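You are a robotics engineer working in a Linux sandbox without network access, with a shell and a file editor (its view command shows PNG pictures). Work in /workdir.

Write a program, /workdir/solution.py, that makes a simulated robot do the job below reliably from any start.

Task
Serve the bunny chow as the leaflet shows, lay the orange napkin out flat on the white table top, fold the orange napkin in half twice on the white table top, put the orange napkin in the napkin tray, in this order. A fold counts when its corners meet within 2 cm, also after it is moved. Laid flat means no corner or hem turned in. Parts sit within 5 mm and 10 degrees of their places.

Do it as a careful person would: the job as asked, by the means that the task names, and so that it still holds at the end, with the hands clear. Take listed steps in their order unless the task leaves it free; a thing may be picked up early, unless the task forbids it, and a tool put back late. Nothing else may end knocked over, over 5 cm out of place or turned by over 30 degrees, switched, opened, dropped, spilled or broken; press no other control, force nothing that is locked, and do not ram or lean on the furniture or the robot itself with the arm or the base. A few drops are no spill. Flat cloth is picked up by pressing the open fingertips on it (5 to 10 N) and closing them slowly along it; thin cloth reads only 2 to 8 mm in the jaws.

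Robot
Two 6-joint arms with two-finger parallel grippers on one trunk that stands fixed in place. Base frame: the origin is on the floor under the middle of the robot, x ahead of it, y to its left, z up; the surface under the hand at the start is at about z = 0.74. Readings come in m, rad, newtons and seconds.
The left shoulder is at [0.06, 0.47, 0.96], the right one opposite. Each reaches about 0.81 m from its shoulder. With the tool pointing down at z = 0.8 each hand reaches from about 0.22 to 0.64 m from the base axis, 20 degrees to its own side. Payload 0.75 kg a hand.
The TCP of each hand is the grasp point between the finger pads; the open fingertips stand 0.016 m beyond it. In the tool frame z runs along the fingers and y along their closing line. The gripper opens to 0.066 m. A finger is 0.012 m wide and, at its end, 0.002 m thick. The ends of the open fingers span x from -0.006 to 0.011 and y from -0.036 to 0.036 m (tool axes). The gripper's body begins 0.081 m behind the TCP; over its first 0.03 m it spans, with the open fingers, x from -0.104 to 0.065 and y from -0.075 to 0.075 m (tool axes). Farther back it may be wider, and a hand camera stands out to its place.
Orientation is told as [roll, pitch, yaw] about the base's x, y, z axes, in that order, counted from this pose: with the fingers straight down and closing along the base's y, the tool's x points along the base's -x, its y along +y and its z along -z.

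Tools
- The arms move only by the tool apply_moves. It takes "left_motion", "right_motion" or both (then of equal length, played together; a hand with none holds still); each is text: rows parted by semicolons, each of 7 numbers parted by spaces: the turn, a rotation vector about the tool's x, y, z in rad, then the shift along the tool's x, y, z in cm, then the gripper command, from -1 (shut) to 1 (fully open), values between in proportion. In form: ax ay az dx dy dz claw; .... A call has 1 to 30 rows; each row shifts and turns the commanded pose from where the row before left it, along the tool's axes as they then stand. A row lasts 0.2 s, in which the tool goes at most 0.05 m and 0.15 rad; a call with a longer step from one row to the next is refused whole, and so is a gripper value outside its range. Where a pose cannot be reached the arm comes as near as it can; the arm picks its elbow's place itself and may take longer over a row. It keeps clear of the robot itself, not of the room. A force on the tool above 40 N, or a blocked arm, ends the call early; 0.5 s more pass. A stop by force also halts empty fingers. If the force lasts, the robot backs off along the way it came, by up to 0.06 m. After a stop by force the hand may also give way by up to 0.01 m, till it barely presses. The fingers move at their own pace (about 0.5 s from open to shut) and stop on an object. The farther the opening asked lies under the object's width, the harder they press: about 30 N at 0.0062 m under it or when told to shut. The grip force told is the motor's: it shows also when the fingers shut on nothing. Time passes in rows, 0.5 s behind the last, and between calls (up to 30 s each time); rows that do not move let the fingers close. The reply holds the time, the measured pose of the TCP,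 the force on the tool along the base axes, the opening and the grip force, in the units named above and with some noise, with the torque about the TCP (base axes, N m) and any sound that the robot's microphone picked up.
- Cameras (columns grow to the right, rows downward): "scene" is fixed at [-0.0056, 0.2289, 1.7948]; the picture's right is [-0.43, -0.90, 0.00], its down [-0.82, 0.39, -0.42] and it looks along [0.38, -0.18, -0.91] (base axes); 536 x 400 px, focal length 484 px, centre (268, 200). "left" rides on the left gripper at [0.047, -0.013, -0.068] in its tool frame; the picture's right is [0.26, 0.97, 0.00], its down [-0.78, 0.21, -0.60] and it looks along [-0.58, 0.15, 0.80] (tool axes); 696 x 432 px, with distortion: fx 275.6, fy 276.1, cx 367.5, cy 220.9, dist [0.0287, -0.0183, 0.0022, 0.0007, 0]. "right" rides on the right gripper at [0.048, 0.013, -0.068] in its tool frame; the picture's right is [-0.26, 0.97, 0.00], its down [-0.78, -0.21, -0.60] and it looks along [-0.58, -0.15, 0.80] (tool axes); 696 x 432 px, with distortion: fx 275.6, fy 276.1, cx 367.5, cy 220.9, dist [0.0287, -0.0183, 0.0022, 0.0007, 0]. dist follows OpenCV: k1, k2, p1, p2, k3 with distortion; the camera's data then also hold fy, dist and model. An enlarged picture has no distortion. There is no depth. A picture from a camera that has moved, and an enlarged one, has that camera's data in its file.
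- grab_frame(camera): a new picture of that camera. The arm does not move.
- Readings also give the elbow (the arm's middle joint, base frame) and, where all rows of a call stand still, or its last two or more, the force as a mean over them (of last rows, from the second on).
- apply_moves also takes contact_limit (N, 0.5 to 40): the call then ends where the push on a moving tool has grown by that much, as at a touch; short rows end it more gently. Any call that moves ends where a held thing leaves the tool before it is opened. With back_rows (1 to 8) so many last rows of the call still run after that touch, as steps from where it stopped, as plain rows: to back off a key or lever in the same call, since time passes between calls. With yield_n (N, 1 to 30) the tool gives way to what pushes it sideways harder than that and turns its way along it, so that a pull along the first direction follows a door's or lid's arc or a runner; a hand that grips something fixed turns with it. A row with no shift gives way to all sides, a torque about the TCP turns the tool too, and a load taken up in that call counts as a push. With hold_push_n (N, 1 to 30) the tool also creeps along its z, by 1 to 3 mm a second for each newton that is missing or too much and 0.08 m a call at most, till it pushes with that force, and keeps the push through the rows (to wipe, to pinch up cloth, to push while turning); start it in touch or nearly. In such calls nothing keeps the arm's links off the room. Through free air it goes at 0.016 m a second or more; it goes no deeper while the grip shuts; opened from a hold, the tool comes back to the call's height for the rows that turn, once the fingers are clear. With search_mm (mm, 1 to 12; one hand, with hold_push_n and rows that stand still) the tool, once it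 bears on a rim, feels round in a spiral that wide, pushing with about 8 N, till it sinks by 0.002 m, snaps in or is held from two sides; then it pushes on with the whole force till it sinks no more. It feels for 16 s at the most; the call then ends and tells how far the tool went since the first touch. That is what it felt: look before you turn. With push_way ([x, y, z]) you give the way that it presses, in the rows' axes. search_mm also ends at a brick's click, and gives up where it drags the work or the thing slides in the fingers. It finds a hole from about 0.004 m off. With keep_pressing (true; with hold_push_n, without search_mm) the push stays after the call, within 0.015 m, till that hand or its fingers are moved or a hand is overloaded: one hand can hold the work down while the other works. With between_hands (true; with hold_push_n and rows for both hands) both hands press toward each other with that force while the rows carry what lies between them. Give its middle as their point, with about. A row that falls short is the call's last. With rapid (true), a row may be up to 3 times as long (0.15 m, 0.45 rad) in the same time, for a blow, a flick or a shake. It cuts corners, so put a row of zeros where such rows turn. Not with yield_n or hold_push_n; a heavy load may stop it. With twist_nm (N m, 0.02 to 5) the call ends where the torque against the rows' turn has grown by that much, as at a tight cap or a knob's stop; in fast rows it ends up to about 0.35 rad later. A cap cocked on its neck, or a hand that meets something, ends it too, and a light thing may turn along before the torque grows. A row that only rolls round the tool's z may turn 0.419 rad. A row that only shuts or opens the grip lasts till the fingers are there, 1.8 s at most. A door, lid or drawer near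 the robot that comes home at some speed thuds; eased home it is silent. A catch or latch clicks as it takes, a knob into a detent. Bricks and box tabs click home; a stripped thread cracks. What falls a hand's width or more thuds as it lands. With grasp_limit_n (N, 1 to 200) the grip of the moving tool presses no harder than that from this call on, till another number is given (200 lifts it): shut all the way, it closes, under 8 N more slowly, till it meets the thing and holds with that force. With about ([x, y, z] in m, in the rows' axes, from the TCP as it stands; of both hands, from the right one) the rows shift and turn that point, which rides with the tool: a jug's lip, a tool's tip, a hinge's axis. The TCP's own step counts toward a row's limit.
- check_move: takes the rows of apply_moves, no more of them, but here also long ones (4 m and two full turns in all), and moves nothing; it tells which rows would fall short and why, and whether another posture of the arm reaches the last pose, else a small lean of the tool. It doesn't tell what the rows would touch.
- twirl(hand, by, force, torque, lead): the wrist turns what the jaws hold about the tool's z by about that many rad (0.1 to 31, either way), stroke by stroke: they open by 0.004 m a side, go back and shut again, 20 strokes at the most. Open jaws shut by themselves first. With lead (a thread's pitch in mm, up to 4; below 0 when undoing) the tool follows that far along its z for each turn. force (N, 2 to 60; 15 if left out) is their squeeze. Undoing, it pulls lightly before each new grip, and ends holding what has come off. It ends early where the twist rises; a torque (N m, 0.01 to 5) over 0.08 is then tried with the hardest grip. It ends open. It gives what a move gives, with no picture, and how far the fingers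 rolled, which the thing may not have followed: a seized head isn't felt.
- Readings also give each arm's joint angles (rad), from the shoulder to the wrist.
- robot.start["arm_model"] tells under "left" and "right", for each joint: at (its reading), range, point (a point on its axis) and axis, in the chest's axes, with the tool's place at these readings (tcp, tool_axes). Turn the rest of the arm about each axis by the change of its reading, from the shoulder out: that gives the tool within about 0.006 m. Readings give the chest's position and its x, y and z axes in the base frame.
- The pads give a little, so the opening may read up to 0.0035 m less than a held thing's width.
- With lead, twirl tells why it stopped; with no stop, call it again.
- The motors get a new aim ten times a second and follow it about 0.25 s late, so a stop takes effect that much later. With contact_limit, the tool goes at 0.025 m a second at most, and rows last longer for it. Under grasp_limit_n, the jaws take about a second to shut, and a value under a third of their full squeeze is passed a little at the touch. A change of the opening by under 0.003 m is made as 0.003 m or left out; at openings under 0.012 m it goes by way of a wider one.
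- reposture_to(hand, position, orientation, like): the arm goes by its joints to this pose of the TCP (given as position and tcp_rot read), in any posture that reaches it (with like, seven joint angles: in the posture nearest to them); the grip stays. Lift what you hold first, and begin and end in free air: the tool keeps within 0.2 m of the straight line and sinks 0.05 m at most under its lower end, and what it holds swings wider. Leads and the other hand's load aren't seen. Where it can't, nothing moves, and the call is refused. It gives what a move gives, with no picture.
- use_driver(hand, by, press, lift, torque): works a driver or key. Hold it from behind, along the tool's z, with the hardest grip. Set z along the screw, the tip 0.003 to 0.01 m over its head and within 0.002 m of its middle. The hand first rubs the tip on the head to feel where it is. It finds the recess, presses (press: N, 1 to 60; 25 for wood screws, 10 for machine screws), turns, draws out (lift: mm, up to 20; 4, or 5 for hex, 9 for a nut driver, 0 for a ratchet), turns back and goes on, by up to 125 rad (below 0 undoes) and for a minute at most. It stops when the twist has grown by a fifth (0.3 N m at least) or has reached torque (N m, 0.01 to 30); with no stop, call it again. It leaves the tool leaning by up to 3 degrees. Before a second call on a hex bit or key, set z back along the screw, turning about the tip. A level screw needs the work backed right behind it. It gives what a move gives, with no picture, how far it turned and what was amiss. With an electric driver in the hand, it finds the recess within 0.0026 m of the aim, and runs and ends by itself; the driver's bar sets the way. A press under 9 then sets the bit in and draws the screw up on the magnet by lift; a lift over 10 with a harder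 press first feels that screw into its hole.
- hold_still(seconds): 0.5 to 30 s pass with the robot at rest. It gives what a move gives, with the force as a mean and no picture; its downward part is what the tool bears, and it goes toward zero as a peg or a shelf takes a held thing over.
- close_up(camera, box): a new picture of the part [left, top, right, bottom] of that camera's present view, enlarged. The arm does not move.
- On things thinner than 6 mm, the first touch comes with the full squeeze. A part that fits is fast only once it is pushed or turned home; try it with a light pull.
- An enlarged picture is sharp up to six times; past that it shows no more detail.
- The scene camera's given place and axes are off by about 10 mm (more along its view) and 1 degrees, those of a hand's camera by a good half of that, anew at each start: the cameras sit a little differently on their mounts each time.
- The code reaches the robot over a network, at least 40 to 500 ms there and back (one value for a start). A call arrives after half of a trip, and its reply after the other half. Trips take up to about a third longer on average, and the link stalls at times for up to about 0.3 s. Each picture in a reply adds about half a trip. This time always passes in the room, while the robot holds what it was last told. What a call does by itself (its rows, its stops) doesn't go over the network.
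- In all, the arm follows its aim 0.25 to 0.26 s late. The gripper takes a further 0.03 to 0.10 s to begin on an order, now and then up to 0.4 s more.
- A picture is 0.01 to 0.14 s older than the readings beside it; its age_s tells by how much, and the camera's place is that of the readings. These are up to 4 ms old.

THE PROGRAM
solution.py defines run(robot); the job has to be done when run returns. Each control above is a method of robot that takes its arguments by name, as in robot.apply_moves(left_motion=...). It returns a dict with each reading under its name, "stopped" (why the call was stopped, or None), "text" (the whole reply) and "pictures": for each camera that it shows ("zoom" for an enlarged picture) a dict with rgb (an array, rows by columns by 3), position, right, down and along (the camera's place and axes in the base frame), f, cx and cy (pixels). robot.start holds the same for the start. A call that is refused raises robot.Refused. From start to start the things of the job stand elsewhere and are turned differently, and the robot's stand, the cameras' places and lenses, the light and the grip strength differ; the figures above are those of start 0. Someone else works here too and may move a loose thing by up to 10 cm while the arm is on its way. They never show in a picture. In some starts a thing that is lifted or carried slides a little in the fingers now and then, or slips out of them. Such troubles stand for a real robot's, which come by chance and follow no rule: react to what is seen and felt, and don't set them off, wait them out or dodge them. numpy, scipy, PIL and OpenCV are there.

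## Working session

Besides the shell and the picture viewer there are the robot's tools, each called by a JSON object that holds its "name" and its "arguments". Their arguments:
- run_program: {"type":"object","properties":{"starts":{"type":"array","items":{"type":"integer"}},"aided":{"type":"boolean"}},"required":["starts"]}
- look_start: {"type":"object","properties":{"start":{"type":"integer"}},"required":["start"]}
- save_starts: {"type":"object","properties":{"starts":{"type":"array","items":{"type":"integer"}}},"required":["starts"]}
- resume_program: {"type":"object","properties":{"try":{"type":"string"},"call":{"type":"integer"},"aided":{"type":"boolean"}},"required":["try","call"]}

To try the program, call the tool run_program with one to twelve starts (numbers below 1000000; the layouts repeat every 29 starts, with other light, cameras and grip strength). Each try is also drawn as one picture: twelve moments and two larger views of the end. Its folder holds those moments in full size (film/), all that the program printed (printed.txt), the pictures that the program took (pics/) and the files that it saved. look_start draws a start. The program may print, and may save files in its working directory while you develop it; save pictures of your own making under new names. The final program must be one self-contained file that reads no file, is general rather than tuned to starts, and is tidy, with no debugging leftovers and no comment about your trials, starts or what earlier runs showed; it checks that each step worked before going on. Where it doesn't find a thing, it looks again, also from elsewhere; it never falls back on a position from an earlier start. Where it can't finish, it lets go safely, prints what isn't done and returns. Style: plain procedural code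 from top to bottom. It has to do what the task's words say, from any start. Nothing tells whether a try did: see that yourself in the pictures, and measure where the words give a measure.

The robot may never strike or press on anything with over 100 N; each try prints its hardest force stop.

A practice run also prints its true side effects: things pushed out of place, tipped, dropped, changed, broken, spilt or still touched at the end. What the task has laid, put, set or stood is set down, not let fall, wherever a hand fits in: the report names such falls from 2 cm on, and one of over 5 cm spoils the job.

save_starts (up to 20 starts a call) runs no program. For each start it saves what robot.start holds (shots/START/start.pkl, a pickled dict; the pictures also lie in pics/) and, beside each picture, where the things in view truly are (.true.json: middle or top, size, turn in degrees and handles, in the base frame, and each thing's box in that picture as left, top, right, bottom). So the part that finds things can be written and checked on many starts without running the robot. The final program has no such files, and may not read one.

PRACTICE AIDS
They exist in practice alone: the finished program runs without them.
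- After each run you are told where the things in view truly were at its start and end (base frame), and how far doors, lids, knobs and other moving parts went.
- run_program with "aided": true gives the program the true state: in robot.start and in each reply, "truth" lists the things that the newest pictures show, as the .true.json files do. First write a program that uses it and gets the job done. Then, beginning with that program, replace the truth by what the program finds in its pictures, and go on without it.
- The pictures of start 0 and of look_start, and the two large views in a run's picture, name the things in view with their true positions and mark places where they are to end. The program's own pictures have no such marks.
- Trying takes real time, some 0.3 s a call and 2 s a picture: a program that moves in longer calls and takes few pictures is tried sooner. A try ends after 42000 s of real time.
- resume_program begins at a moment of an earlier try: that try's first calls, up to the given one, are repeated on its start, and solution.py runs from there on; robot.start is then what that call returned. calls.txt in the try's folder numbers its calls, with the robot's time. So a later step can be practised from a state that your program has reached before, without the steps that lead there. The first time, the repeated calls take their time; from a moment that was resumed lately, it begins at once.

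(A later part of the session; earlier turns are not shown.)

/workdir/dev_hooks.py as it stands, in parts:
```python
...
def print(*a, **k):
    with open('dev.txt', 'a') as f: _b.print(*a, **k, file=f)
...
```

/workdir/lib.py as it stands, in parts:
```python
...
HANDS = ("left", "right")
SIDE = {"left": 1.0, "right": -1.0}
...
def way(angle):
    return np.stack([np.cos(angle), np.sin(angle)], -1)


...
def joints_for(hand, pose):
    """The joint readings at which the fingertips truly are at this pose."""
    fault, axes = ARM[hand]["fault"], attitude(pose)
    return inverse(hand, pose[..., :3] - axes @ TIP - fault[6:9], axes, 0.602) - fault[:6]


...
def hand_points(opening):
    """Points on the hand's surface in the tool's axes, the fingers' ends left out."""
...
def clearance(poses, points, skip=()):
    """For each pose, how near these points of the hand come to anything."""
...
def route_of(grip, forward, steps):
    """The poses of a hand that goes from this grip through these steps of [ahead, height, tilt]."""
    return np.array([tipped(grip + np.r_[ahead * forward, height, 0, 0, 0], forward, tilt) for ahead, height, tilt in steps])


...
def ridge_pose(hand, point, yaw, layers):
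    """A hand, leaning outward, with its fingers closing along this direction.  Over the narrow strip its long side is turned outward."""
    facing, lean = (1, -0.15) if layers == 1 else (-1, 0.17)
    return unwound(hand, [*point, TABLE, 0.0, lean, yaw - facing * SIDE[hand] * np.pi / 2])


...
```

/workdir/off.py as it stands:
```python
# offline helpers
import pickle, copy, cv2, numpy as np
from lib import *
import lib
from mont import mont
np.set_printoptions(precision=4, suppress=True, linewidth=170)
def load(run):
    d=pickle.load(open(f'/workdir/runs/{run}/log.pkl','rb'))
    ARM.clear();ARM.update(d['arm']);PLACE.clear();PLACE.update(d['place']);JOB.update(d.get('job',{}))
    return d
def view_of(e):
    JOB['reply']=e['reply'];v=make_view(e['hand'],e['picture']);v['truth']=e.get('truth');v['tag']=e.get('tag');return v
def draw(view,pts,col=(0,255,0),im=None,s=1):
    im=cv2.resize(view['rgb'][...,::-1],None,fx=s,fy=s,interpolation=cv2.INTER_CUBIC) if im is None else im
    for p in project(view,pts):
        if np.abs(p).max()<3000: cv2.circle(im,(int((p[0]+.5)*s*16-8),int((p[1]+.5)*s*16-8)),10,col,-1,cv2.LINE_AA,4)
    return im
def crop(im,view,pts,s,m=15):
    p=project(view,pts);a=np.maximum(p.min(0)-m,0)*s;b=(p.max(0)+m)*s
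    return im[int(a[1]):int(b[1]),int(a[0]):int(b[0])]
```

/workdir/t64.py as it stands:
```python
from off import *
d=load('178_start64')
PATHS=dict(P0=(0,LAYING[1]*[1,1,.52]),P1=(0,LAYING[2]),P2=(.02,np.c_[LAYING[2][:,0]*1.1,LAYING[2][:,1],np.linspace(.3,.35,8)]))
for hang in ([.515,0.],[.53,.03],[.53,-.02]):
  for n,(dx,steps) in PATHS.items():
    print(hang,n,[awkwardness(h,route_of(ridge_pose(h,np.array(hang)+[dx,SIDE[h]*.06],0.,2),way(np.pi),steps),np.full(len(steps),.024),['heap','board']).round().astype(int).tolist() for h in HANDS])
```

```bash
cd /workdir; cat >> t64.py <<'E'
print()
for hang in ([.515,0.],[.53,.03]):
  for n,(dx,steps) in PATHS.items():
    for h in HANDS:
        R=route_of(ridge_pose(h,np.array(hang)+[dx,SIDE[h]*.06],0.,2),way(np.pi),steps)
        print(hang,n,h,joints_for(h,R[[0,1,-2,-1]]).round(2).tolist(),(clearance(R[-2:],hand_points(.024),['heap','board'])*1e3).round())
E
python3 t64.py | tail -12
```

```text
[0.515, 0.0] P0 left [[-0.7, 0.9, 0.62, -0.08, 1.45, -2.28], [-0.71, 0.85, 0.76, -0.07, 1.35, -2.28], [-1.0, 0.59, 1.72, 0.32, 0.54, -2.81], [-1.07, 0.6, 1.8, 0.47, 0.47, -3.02]] [26. 24.]
[0.515, 0.0] P0 right [[0.69, 0.92, 0.59, 0.12, 1.48, 2.22], [0.7, 0.86, 0.74, 0.11, 1.37, 2.22], [0.98, 0.6, 1.71, -0.28, 0.55, 2.74], [1.05, 0.6, 1.79, -0.42, 0.48, 2.95]] [1. 1.]
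[0.515, 0.0] P1 left [[-0.7, 0.9, 0.63, -0.08, 1.45, -2.28], [-0.71, 0.87, 0.74, -0.07, 1.35, -2.27], [-1.03, 0.57, 1.75, 0.34, 0.53, -2.86], [-1.09, 0.59, 1.83, 0.49, 0.47, -3.06]] [27. 24.]
[0.515, 0.0] P1 right [[0.69, 0.92, 0.59, 0.12, 1.48, 2.22], [0.7, 0.89, 0.71, 0.11, 1.37, 2.21], [1.01, 0.58, 1.75, -0.3, 0.54, 2.79], [1.08, 0.59, 1.82, -0.45, 0.48, 2.99]] [ 8. 10.]
[0.515, 0.0] P2 left [[-0.73, 0.78, 0.88, 0.07, 1.15, -2.31], [-0.73, 0.78, 0.94, 0.08, 1.08, -2.32], [-1.03, 0.58, 1.76, 0.41, 0.52, -2.92], [-1.09, 0.59, 1.83, 0.52, 0.46, -3.08]] [26. 24.]
[0.515, 0.0] P2 right [[0.72, 0.79, 0.86, -0.03, 1.17, 2.25], [0.72, 0.79, 0.92, -0.04, 1.1, 2.26], [1.02, 0.58, 1.75, -0.37, 0.53, 2.85], [1.08, 0.59, 1.82, -0.47, 0.47, 3.02]] [8. 9.]
[0.53, 0.03] P0 left [[-0.64, 0.85, 0.72, -0.09, 1.41, -2.21], [-0.65, 0.81, 0.84, -0.08, 1.32, -2.22], [-0.93, 0.56, 1.79, 0.3, 0.49, -2.74], [-1.0, 0.56, 1.89, 0.47, 0.41, -2.97]] [43. 24.]
[0.53, 0.03] P0 right [[0.71, 1.01, 0.43, 0.12, 1.55, 2.24], [0.72, 1.03, 0.43, 0.11, 1.51, 2.25], [0.99, 0.68, 1.54, -0.24, 0.63, 2.71], [1.06, 0.68, 1.63, -0.36, 0.56, 2.88]] [ 0. -1.]
[0.53, 0.03] P1 left [[-0.64, 0.85, 0.72, -0.09, 1.41, -2.21], [-0.65, 0.83, 0.82, -0.08, 1.31, -2.21], [-0.96, 0.54, 1.83, 0.33, 0.48, -2.79], [-1.02, 0.55, 1.91, 0.51, 0.41, -3.02]] [43. 24.]
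[0.53, 0.03] P1 right [[0.71, 1.01, 0.43, 0.12, 1.54, 2.24], [0.72, 1.04, 0.43, 0.1, 1.5, 2.24], [1.02, 0.66, 1.58, -0.26, 0.62, 2.75], [1.08, 0.67, 1.66, -0.38, 0.55, 2.92]] [7. 2.]
[0.53, 0.03] P2 left [[-0.67, 0.74, 0.95, 0.05, 1.11, -2.25], [-0.67, 0.75, 1.01, 0.06, 1.05, -2.25], [-0.96, 0.54, 1.84, 0.4, 0.46, -2.86], [-1.02, 0.55, 1.91, 0.53, 0.4, -3.05]] [42. 24.]
[0.53, 0.03] P2 right [[0.74, 1.02, 0.43, -0.03, 1.37, 2.25], [0.74, 1.0, 0.52, -0.04, 1.29, 2.26], [1.02, 0.66, 1.59, -0.32, 0.6, 2.8], [1.08, 0.67, 1.66, -0.4, 0.55, 2.94]] [4. 2.]
```

{"name": "run_program", "arguments": {"starts": [59,64,66,67,69,70,71,72,73,74,75,76], "aided": true}}

```text
start 59: the program ran to its end; ended at 976 s after 515 calls; force stops 0; side effects: none; picture: runs/179_start59/film.png
truly, at the start (base frame, m): serving board middle [0.341, -0.168, 0.748], turned -96.0 degrees; curry-filled loaf middle [0.492, -0.443, 0.77], turned 79.0 degrees; bread plug middle [0.586, 0.037, 0.752], turned -86.0 degrees; sambal spoon middle [0.469, -0.121, 0.746], turned 88.0 degrees; carrot sambal dish middle [0.535, -0.325, 0.756], turned -18.0 degrees; chutney dish middle [0.553, -0.059, 0.756], turned -13.0 degrees; raita dish middle [0.334, -0.352, 0.756], turned 115.0 degrees; orange napkin middle [0.475, 0.188, 0.755], its own corners [[0.447, 0.202, 0.74], [0.418, 0.111, 0.76], [0.496, 0.051, 0.741], [0.566, 0.292, 0.741]], 38% lying open; white table top top [0.556, 0.04, 0.74], turned -90.0 degrees; tray top [0.38, 0.401, 0.745], turned -88.0 degrees; napkin tray middle [0.38, 0.401, 0.754], turned -88.0 degrees
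truly, at the end (base frame, m): serving board middle [0.344, -0.164, 0.748], turned -98.0 degrees; curry-filled loaf middle [0.353, -0.101, 0.779], turned -98.0 degrees; bread plug middle [0.352, -0.103, 0.812], turned -98.0 degrees; sambal spoon middle [0.284, -0.197, 0.755], turned -97.0 degrees; carrot sambal dish middle [0.391, -0.183, 0.765], turned -86.0 degrees; chutney dish middle [0.383, -0.246, 0.765], turned -98.0 degrees; raita dish middle [0.333, -0.208, 0.765], turned 123.0 degrees; orange napkin middle [0.37, 0.393, 0.747], its own corners [[0.301, 0.318, 0.748], [0.303, 0.318, 0.747], [0.305, 0.325, 0.746], [0.303, 0.324, 0.75]], 27% lying open; white table top top [0.556, 0.04, 0.74], turned -90.0 degrees; tray top [0.38, 0.401, 0.745], turned -88.0 degrees; napkin tray middle [0.38, 0.401, 0.754], turned -88.0 degrees

start 64: the program ran to its end; ended at 1360 s after 703 calls; force stops 0; side effects: none; picture: runs/179_start64/film.png
truly, at the start (base frame, m): serving board middle [0.414, -0.07, 0.748], turned 92.0 degrees; curry-filled loaf middle [0.53, -0.282, 0.77], turned -60.0 degrees; bread plug middle [0.368, -0.308, 0.752], turned -123.0 degrees; sambal spoon middle [0.584, 0.023, 0.746], turned -19.0 degrees; carrot sambal dish middle [0.627, -0.193, 0.756], turned 151.0 degrees; chutney dish middle [0.568, -0.091, 0.756], turned -96.0 degrees; raita dish middle [0.609, -0.384, 0.756], turned -33.0 degrees; orange napkin middle [0.559, 0.23, 0.759], its own corners [[0.536, 0.255, 0.74], [0.564, 0.155, 0.746], [0.599, 0.095, 0.741], [0.62, 0.304, 0.741]], 29% lying open; white table top top [0.606, 0.09, 0.74], turned -90.0 degrees; tray top [0.493, 0.513, 0.745], turned -94.0 degrees
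truly, at the end (base frame, m): serving board middle [0.423, -0.071, 0.748], turned 90.0 degrees; curry-filled loaf middle [0.423, -0.134, 0.779], turned -90.0 degrees; bread plug middle [0.423, -0.132, 0.812], turned -90.0 degrees; sambal spoon middle [0.478, -0.029, 0.755], turned 92.0 degrees; carrot sambal dish middle [0.373, -0.06, 0.765], turned -134.0 degrees; chutney dish middle [0.373, 0.005, 0.765], turned -5.0 degrees; raita dish middle [0.427, -0.028, 0.765], turned -66.0 degrees; orange napkin middle [0.486, 0.508, 0.748], its own corners [[0.415, 0.439, 0.748], [0.414, 0.437, 0.746], [0.409, 0.453, 0.746], [0.413, 0.446, 0.749]], 26% lying open; white table top top [0.606, 0.09, 0.74], turned -90.0 degrees; tray top [0.493, 0.513, 0.745], turned -94.0 degrees; napkin tray middle [0.493, 0.513, 0.754], turned -94.0 degrees

start 66: the program ran to its end; ended at 818 s after 495 calls; force stops 0; side effects: none; picture: runs/179_start66/film.png
truly, at the start (base frame, m): serving board middle [0.293, -0.067, 0.748], turned -87.0 degrees; curry-filled loaf middle [0.48, -0.174, 0.77], turned 85.0 degrees; bread plug middle [0.311, -0.301, 0.752], turned -95.0 degrees; sambal spoon middle [0.503, -0.043, 0.746], turned 108.0 degrees; carrot sambal dish middle [0.516, -0.353, 0.756], turned -104.0 degrees; chutney dish middle [0.562, -0.154, 0.756], turned 70.0 degrees; raita dish middle [0.31, -0.38, 0.756], turned 47.0 degrees; orange napkin middle [0.455, 0.181, 0.76], its own corners [[0.439, 0.205, 0.74], [0.402, 0.144, 0.758], [0.46, 0.046, 0.741], [0.534, 0.232, 0.742]], 27% lying open; white table top top [0.506, 0.04, 0.74], turned -90.0 degrees; tray top [0.357, 0.433, 0.745], turned -79.0 degrees; leaflet middle [0.707, -0.158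, 0.873], turned -91.0 degrees
truly, at the end (base frame, m): serving board middle [0.298, -0.065, 0.748], turned -91.0 degrees; curry-filled loaf middle [0.301, 0.0, 0.779], turned -91.0 degrees; bread plug middle [0.302, -0.001, 0.812], turned 88.0 degrees; sambal spoon middle [0.24, -0.104, 0.755], turned -91.0 degrees; carrot sambal dish middle [0.347, -0.079, 0.765], turned -165.0 degrees; chutney dish middle [0.345, -0.142, 0.765], turned -22.0 degrees; raita dish middle [0.292, -0.108, 0.765], turned 76.0 degrees; orange napkin middle [0.445, 0.093, 0.747], its own corners [[0.527, 0.034, 0.753], [0.531, 0.056, 0.75], [0.438, -0.012, 0.741], [0.439, -0.008, 0.742]], 28% lying open; white table top top [0.506, 0.04, 0.74], turned -90.0 degrees; tray top [0.357, 0.433, 0.745], turned -79.0 degrees; napkin tray middle [0.357, 0.433, 0.754], turned -79.0 degrees

start 67: the program ran to its end; ended at 620 s after 436 calls; force stops 0; side effects: none; picture: runs/179_start67/film.png
truly, at the start (base frame, m): serving board middle [0.245, -0.292, 0.748], turned -82.0 degrees; curry-filled loaf middle [0.466, -0.352, 0.77], turned 116.0 degrees; bread plug middle [0.443, -0.255, 0.752], turned 169.0 degrees; sambal spoon middle [0.468, -0.148, 0.746], turned 15.0 degrees; carrot sambal dish middle [0.403, -0.448, 0.756], turned 95.0 degrees; chutney dish middle [0.485, -0.489, 0.756], turned 12.0 degrees; raita dish middle [0.353, -0.537, 0.756], turned -30.0 degrees; orange napkin middle [0.353, 0.073, 0.758], its own corners [[0.319, 0.087, 0.741], [0.363, -0.029, 0.757], [0.4, -0.047, 0.741], [0.4, 0.174, 0.741]], 33% lying open; white table top top [0.456, -0.06, 0.74], turned -90.0 degrees; tray top [0.358, 0.328, 0.745], turned -99.0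 degrees; leaflet middle [0.644, -0.21, 0.873], turned -90.0 degrees; napkin tray middle [0.358, 0.328, 0.754], turned -99.0 degrees
truly, at the end (base frame, m): serving board middle [0.269, -0.284, 0.748], turned -83.0 degrees; curry-filled loaf middle [0.262, -0.221, 0.779], turned 97.0 degrees; bread plug middle [0.264, -0.219, 0.812], turned 97.0 degrees; sambal spoon middle [0.218, -0.332, 0.755], turned -83.0 degrees; carrot sambal dish middle [0.321, -0.289, 0.765], turned 11.0 degrees; chutney dish middle [0.329, -0.353, 0.765], turned -71.0 degrees; raita dish middle [0.271, -0.329, 0.765], turned -113.0 degrees; orange napkin middle [0.353, 0.073, 0.758], its own corners [[0.319, 0.087, 0.741], [0.363, -0.029, 0.757], [0.4, -0.047, 0.741], [0.4, 0.174, 0.741]], 33% lying open; white table top top [0.456, -0.06, 0.74], turned -90.0 degrees; tray top [0.358, 0.328, 0.745], turned -99.0 degrees; napkin tray middle [0.358, 0.328, 0.754], turned -99.0 degrees

start 69: the program ran to its end; ended at 927 s after 517 calls; force stops 0; side effects: none; picture: runs/179_start69/film.png
truly, at the start (base frame, m): serving board middle [0.331, -0.171, 0.748], turned -87.0 degrees; curry-filled loaf middle [0.585, -0.171, 0.77], turned 12.0 degrees; bread plug middle [0.614, -0.348, 0.752], turned -130.0 degrees; sambal spoon middle [0.515, -0.032, 0.746], turned 78.0 degrees; carrot sambal dish middle [0.469, -0.132, 0.756], turned 95.0 degrees; chutney dish middle [0.464, -0.326, 0.756], turned -104.0 degrees; raita dish middle [0.425, -0.479, 0.756], turned -96.0 degrees; orange napkin middle [0.429, 0.175, 0.762], its own corners [[0.419, 0.213, 0.741], [0.424, 0.091, 0.744], [0.427, 0.04, 0.741], [0.511, 0.244, 0.744]], 28% lying open; white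 table top top [0.556, 0.04, 0.74], turned -90.0 degrees; tray top [0.355, 0.346, 0.745], turned -91.0 degrees; leaflet middle [0.761, -0.127, 0.873], turned -90.0 degrees; napkin tray middle [0.355, 0.346, 0.754], turned -91.0 degrees
truly, at the end (base frame, m): serving board middle [0.331, -0.167, 0.748], turned -85.0 degrees; curry-filled loaf middle [0.326, -0.102, 0.779], turned 94.0 degrees; bread plug middle [0.326, -0.102, 0.812], turned -85.0 degrees; sambal spoon middle [0.278, -0.209, 0.755], turned -85.0 degrees; carrot sambal dish middle [0.381, -0.174, 0.765], turned 87.0 degrees; chutney dish middle [0.387, -0.239, 0.765], turned 172.0 degrees; raita dish middle [0.33, -0.211, 0.765], turned -128.0 degrees; orange napkin middle [0.351, 0.339, 0.747], its own corners [[0.282, 0.268, 0.749], [0.281, 0.267, 0.747], [0.283, 0.27, 0.746], [0.281, 0.268, 0.751]], 26% lying open; white table top top [0.556, 0.04, 0.74], turned -90.0 degrees; tray top [0.355, 0.346, 0.745], turned -91.0 degrees; napkin tray middle [0.355, 0.346, 0.754], turned -91.0 degrees

start 70: the program ran to its end; ended at 1343 s after 777 calls; force stops 0; side effects: none; picture: runs/179_start70/film.png
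truly, at the start (base frame, m): serving board middle [0.354, -0.242, 0.748], turned -80.0 degrees; curry-filled loaf middle [0.327, -0.578, 0.77], turned -21.0 degrees; bread plug middle [0.589, -0.322, 0.752], turned -62.0 degrees; sambal spoon middle [0.563, -0.186, 0.746], turned -64.0 degrees; carrot sambal dish middle [0.591, -0.488, 0.756], turned -33.0 degrees; chutney dish middle [0.441, -0.539, 0.756], turned 61.0 degrees; raita dish middle [0.382, -0.466, 0.756], turned 83.0 degrees; orange napkin middle [0.511, 0.106, 0.76], its own corners [[0.49, 0.116, 0.74], [0.452, 0.057, 0.756], [0.509, -0.024, 0.741], [0.598, 0.18, 0.744]], 30% lying open; white table top top [0.556, -0.06, 0.74], turned -90.0 degrees; tray top [0.467, 0.298, 0.745], turned -106.0 degrees; leaflet middle [0.754, -0.232, 0.873], turned -89.0 degrees; napkin tray middle [0.467, 0.298, 0.754], turned -106.0 degrees
truly, at the end (base frame, m): serving board middle [0.356, -0.24, 0.748], turned -82.0 degrees; curry-filled loaf middle [0.348, -0.176, 0.779], turned 98.0 degrees; bread plug middle [0.35, -0.175, 0.812], turned 99.0 degrees; sambal spoon middle [0.307, -0.287, 0.755], turned -81.0 degrees; carrot sambal dish middle [0.407, -0.244, 0.765], turned -115.0 degrees; chutney dish middle [0.417, -0.308, 0.765], turned -22.0 degrees; raita dish middle [0.358, -0.283, 0.765], turned -28.0 degrees; orange napkin middle [0.395, -0.026, 0.746], its own corners [[0.466, -0.095, 0.744], [0.46, -0.097, 0.741], [0.423, -0.12, 0.746], [0.454, -0.088, 0.762]], 27% lying open; white table top top [0.556, -0.06, 0.74], turned -90.0 degrees; tray top [0.467, 0.298, 0.745], turned -106.0 degrees; napkin tray middle [0.467, 0.298, 0.754], turned -106.0 degrees

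start 71: the program ran to its end; ended at 862 s after 539 calls; force stops 0; side effects: none; picture: runs/179_start71/film.png
truly, at the start (base frame, m): serving board middle [0.319, -0.219, 0.748], turned -88.0 degrees; curry-filled loaf middle [0.512, -0.316, 0.77], turned -111.0 degrees; bread plug middle [0.318, -0.527, 0.752], turned -5.0 degrees; sambal spoon middle [0.523, -0.102, 0.746], turned -70.0 degrees; carrot sambal dish middle [0.562, -0.445, 0.756], turned 80.0 degrees; chutney dish middle [0.366, -0.397, 0.756], turned -163.0 degrees; raita dish middle [0.291, -0.387, 0.756], turned 123.0 degrees; orange napkin middle [0.392, 0.056, 0.756], its own corners [[0.351, 0.074, 0.74], [0.337, 0.007, 0.755], [0.47, -0.067, 0.741], [0.454, 0.163, 0.743]], 35% lying open; white table top top [0.506, -0.01, 0.74], turned -90.0 degrees; tray top [0.331, 0.303, 0.745], turned -92.0 degrees; leaflet middle [0.692, -0.094, 0.873], turned -95.0 degrees; napkin tray middle [0.331, 0.303, 0.754], turned -92.0 degrees
truly, at the end (base frame, m): serving board middle [0.322, -0.219, 0.748], turned -88.0 degrees; curry-filled loaf middle [0.32, -0.156, 0.779], turned 92.0 degrees; bread plug middle [0.322, -0.157, 0.812], turned 92.0 degrees; sambal spoon middle [0.267, -0.263, 0.755], turned -88.0 degrees; carrot sambal dish middle [0.372, -0.229, 0.765], turned 83.0 degrees; chutney dish middle [0.374, -0.292, 0.765], turned 115.0 degrees; raita dish middle [0.319, -0.263, 0.765], turned 50.0 degrees; orange napkin middle [0.327, 0.299, 0.749], its own corners [[0.25, 0.239, 0.748], [0.267, 0.218, 0.746], [0.249, 0.245, 0.746], [0.246, 0.249, 0.751]], 27% lying open; white table top top [0.506, -0.01, 0.74], turned -90.0 degrees; tray top [0.331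, 0.303, 0.745], turned -92.0 degrees; napkin tray middle [0.331, 0.303, 0.754], turned -92.0 degrees

start 72: the program ran to its end; ended at 1026 s after 623 calls; force stops 0; side effects: none; picture: runs/179_start72/film.png
truly, at the start (base frame, m): serving board middle [0.342, -0.11, 0.748], turned -88.0 degrees; curry-filled loaf middle [0.513, -0.287, 0.77], turned -31.0 degrees; bread plug middle [0.606, -0.083, 0.752], turned 174.0 degrees; sambal spoon middle [0.574, 0.01, 0.746], turned -164.0 degrees; carrot sambal dish middle [0.433, -0.434, 0.756], turned -149.0 degrees; chutney dish middle [0.612, -0.211, 0.756], turned -106.0 degrees; raita dish middle [0.633, -0.366, 0.756], turned -51.0 degrees; orange napkin middle [0.487, 0.172, 0.758], its own corners [[0.466, 0.178, 0.74], [0.434, 0.091, 0.757], [0.5, 0.05, 0.741], [0.572, 0.255, 0.741]], 31% lying open; white table top top [0.556, 0.04, 0.74], turned -90.0 degrees; tray top [0.516, 0.475, 0.745], turned -113.0 degrees
truly, at the end (base frame, m): serving board middle [0.347, -0.109, 0.748], turned -89.0 degrees; curry-filled loaf middle [0.344, -0.046, 0.779], turned 91.0 degrees; bread plug middle [0.345, -0.046, 0.812], turned -90.0 degrees; sambal spoon middle [0.293, -0.148, 0.755], turned -86.0 degrees; carrot sambal dish middle [0.396, -0.12, 0.765], turned -132.0 degrees; chutney dish middle [0.398, -0.184, 0.765], turned 163.0 degrees; raita dish middle [0.343, -0.153, 0.765], turned -52.0 degrees; orange napkin middle [0.504, 0.473, 0.747], its own corners [[0.409, 0.436, 0.749], [0.413, 0.434, 0.747], [0.416, 0.437, 0.746], [0.41, 0.447, 0.75]], 27% lying open; white table top top [0.556, 0.04, 0.74], turned -90.0 degrees; tray top [0.516, 0.476, 0.745], turned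 -113.0 degrees; napkin tray middle [0.516, 0.476, 0.754], turned -113.0 degrees

start 73: the program ran to its end; ended at 1339 s after 791 calls; force stops 0; side effects: none; picture: runs/179_start73/film.png
truly, at the start (base frame, m): serving board middle [0.242, -0.133, 0.748], turned -95.0 degrees; curry-filled loaf middle [0.384, -0.33, 0.77], turned 20.0 degrees; bread plug middle [0.472, -0.054, 0.752], turned 124.0 degrees; sambal spoon middle [0.484, -0.127, 0.746], turned -9.0 degrees; carrot sambal dish middle [0.313, 0.066, 0.756], turned -69.0 degrees; chutney dish middle [0.495, -0.273, 0.756], turned -47.0 degrees; raita dish middle [0.248, -0.334, 0.756], turned -85.0 degrees; orange napkin middle [0.367, 0.181, 0.759], its own corners [[0.347, 0.209, 0.74], [0.293, 0.14, 0.757], [0.372, 0.046, 0.741], [0.456, 0.261, 0.741]], 32% lying open; white table top top [0.456, 0.09, 0.74], turned -90.0 degrees; tray top [0.355, 0.514, 0.745], turned -108.0 degrees; napkin tray middle [0.355, 0.514, 0.754], turned -108.0 degrees
truly, at the end (base frame, m): serving board middle [0.286, -0.131, 0.748], turned -94.0 degrees; curry-filled loaf middle [0.29, -0.067, 0.779], turned 86.0 degrees; bread plug middle [0.291, -0.066, 0.812], turned 86.0 degrees; sambal spoon middle [0.227, -0.169, 0.755], turned -94.0 degrees; carrot sambal dish middle [0.335, -0.147, 0.765], turned -90.0 degrees; chutney dish middle [0.33, -0.21, 0.765], turned -141.0 degrees; raita dish middle [0.279, -0.175, 0.765], turned -74.0 degrees; orange napkin middle [0.347, 0.508, 0.748], its own corners [[0.26, 0.46, 0.75], [0.257, 0.464, 0.749], [0.256, 0.47, 0.749], [0.262, 0.463, 0.755]], 27% lying open; white table top top [0.456, 0.09, 0.74], turned -90.0 degrees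; tray top [0.355, 0.514, 0.745], turned -108.0 degrees; napkin tray middle [0.355, 0.514, 0.754], turned -108.0 degrees

start 74: the program ran to its end; ended at 1334 s after 762 calls; force stops 0; side effects: none; picture: runs/179_start74/film.png
truly, at the start (base frame, m): serving board middle [0.306, -0.004, 0.748], turned -95.0 degrees; curry-filled loaf middle [0.479, -0.139, 0.77], turned -100.0 degrees; bread plug middle [0.512, -0.319, 0.752], turned 84.0 degrees; sambal spoon middle [0.482, 0.077, 0.746], turned -4.0 degrees; carrot sambal dish middle [0.502, -0.044, 0.756], turned -60.0 degrees; chutney dish middle [0.465, -0.227, 0.756], turned -73.0 degrees; raita dish middle [0.368, -0.362, 0.756], turned -10.0 degrees; orange napkin middle [0.424, 0.262, 0.755], its own corners [[0.404, 0.288, 0.741], [0.349, 0.258, 0.758], [0.358, 0.135, 0.741], [0.538, 0.26, 0.741]], 38% lying open; white table top top [0.506, 0.14, 0.74], turned -90.0 degrees; tray top [0.321, 0.474, 0.745], turned -82.0 degrees; napkin tray middle [0.321, 0.474, 0.754], turned -82.0 degrees
truly, at the end (base frame, m): serving board middle [0.323, -0.001, 0.748], turned -98.0 degrees; curry-filled loaf middle [0.334, 0.063, 0.779], turned -98.0 degrees; bread plug middle [0.335, 0.062, 0.812], turned -99.0 degrees; sambal spoon middle [0.262, -0.035, 0.755], turned -97.0 degrees; carrot sambal dish middle [0.37, -0.021, 0.765], turned -70.0 degrees; chutney dish middle [0.362, -0.084, 0.765], turned -174.0 degrees; raita dish middle [0.312, -0.044, 0.765], turned -81.0 degrees; orange napkin middle [0.437, 0.149, 0.746], its own corners [[0.471, 0.058, 0.744], [0.47, 0.056, 0.741], [0.425, 0.071, 0.741], [0.468, 0.057, 0.745]], 26% lying open; white table top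 top [0.506, 0.14, 0.74], turned -90.0 degrees; tray top [0.321, 0.474, 0.745], turned -82.0 degrees; napkin tray middle [0.321, 0.474, 0.754], turned -82.0 degrees

start 75: the program ran to its end; ended at 1114 s after 639 calls; force stops 0; side effects: none; picture: runs/179_start75/film.png
truly, at the start (base frame, m): serving board middle [0.361, -0.017, 0.748], turned 90.0 degrees; curry-filled loaf middle [0.445, -0.208, 0.77], turned 52.0 degrees; bread plug middle [0.318, -0.29, 0.752], turned -1.0 degrees; sambal spoon middle [0.532, -0.007, 0.746], turned 149.0 degrees; carrot sambal dish middle [0.295, -0.205, 0.756], turned 80.0 degrees; chutney dish middle [0.512, -0.327, 0.756], turned -153.0 degrees; raita dish middle [0.363, -0.391, 0.756], turned -60.0 degrees; orange napkin middle [0.511, 0.235, 0.759], its own corners [[0.482, 0.253, 0.741], [0.525, 0.139, 0.752], [0.536, 0.112, 0.741], [0.575, 0.315, 0.741]], 28% lying open; white table top top [0.556, 0.09, 0.74], turned -90.0 degrees; tray top [0.432, 0.474, 0.745], turned -102.0 degrees; napkin tray middle [0.432, 0.474, 0.754], turned -102.0 degrees
truly, at the end (base frame, m): serving board middle [0.367, -0.02, 0.748], turned 87.0 degrees; curry-filled loaf middle [0.363, -0.083, 0.779], turned 87.0 degrees; bread plug middle [0.362, -0.081, 0.812], turned -93.0 degrees; sambal spoon middle [0.426, 0.01, 0.758], turned 85.0 degrees; carrot sambal dish middle [0.317, -0.006, 0.765], turned -177.0 degrees; chutney dish middle [0.32, 0.058, 0.765], turned -38.0 degrees; raita dish middle [0.372, 0.024, 0.765], turned 14.0 degrees; orange napkin middle [0.424, 0.467, 0.748], its own corners [[0.342, 0.411, 0.753], [0.343, 0.409, 0.751], [0.343, 0.415, 0.75], [0.342, 0.414,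 0.755]], 27% lying open; white table top top [0.556, 0.09, 0.74], turned -90.0 degrees; tray top [0.432, 0.474, 0.745], turned -102.0 degrees; napkin tray middle [0.432, 0.474, 0.754], turned -102.0 degrees

start 76: the program ran to its end; ended at 899 s after 567 calls; force stops 0; side effects: none; picture: runs/179_start76/film.png
truly, at the start (base frame, m): serving board middle [0.306, -0.125, 0.748], turned -90.0 degrees; curry-filled loaf middle [0.442, -0.175, 0.77], turned 12.0 degrees; bread plug middle [0.345, -0.348, 0.752], turned 112.0 degrees; sambal spoon middle [0.429, 0.043, 0.746], turned 166.0 degrees; carrot sambal dish middle [0.554, -0.131, 0.756], turned 107.0 degrees; chutney dish middle [0.519, -0.326, 0.756], turned -150.0 degrees; raita dish middle [0.436, -0.08, 0.756], turned -36.0 degrees; orange napkin middle [0.399, 0.205, 0.76], its own corners [[0.387, 0.225, 0.741], [0.353, 0.15, 0.753], [0.387, 0.083, 0.744], [0.484, 0.277, 0.741]], 28% lying open; white table top top [0.506, 0.09, 0.74], turned -90.0 degrees; tray top [0.313, 0.453, 0.745], turned -93.0 degrees; napkin tray middle [0.313, 0.453, 0.754], turned -93.0 degrees; leaflet middle [0.717, -0.097, 0.873], turned -91.0 degrees
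truly, at the end (base frame, m): serving board middle [0.317, -0.122, 0.748], turned -93.0 degrees; curry-filled loaf middle [0.322, -0.058, 0.779], turned -93.0 degrees; bread plug middle [0.324, -0.057, 0.812], turned -93.0 degrees; sambal spoon middle [0.26, -0.159, 0.755], turned -93.0 degrees; carrot sambal dish middle [0.366, -0.138, 0.765], turned 13.0 degrees; chutney dish middle [0.363, -0.202, 0.765], turned 112.0 degrees; raita dish middle [0.31, -0.167, 0.765], turned -26.0 degrees; orange napkin middle [0.306, 0.447, 0.748], its own corners [[0.235, 0.378, 0.748], [0.232, 0.379, 0.746], [0.234, 0.384, 0.746], [0.236, 0.381, 0.754]], 26% lying open; white table top top [0.506, 0.09, 0.74], turned -90.0 degrees; tray top [0.313, 0.453, 0.745], turned -93.0 degrees; napkin tray middle [0.313, 0.453, 0.754], turned -93.0 degrees
```

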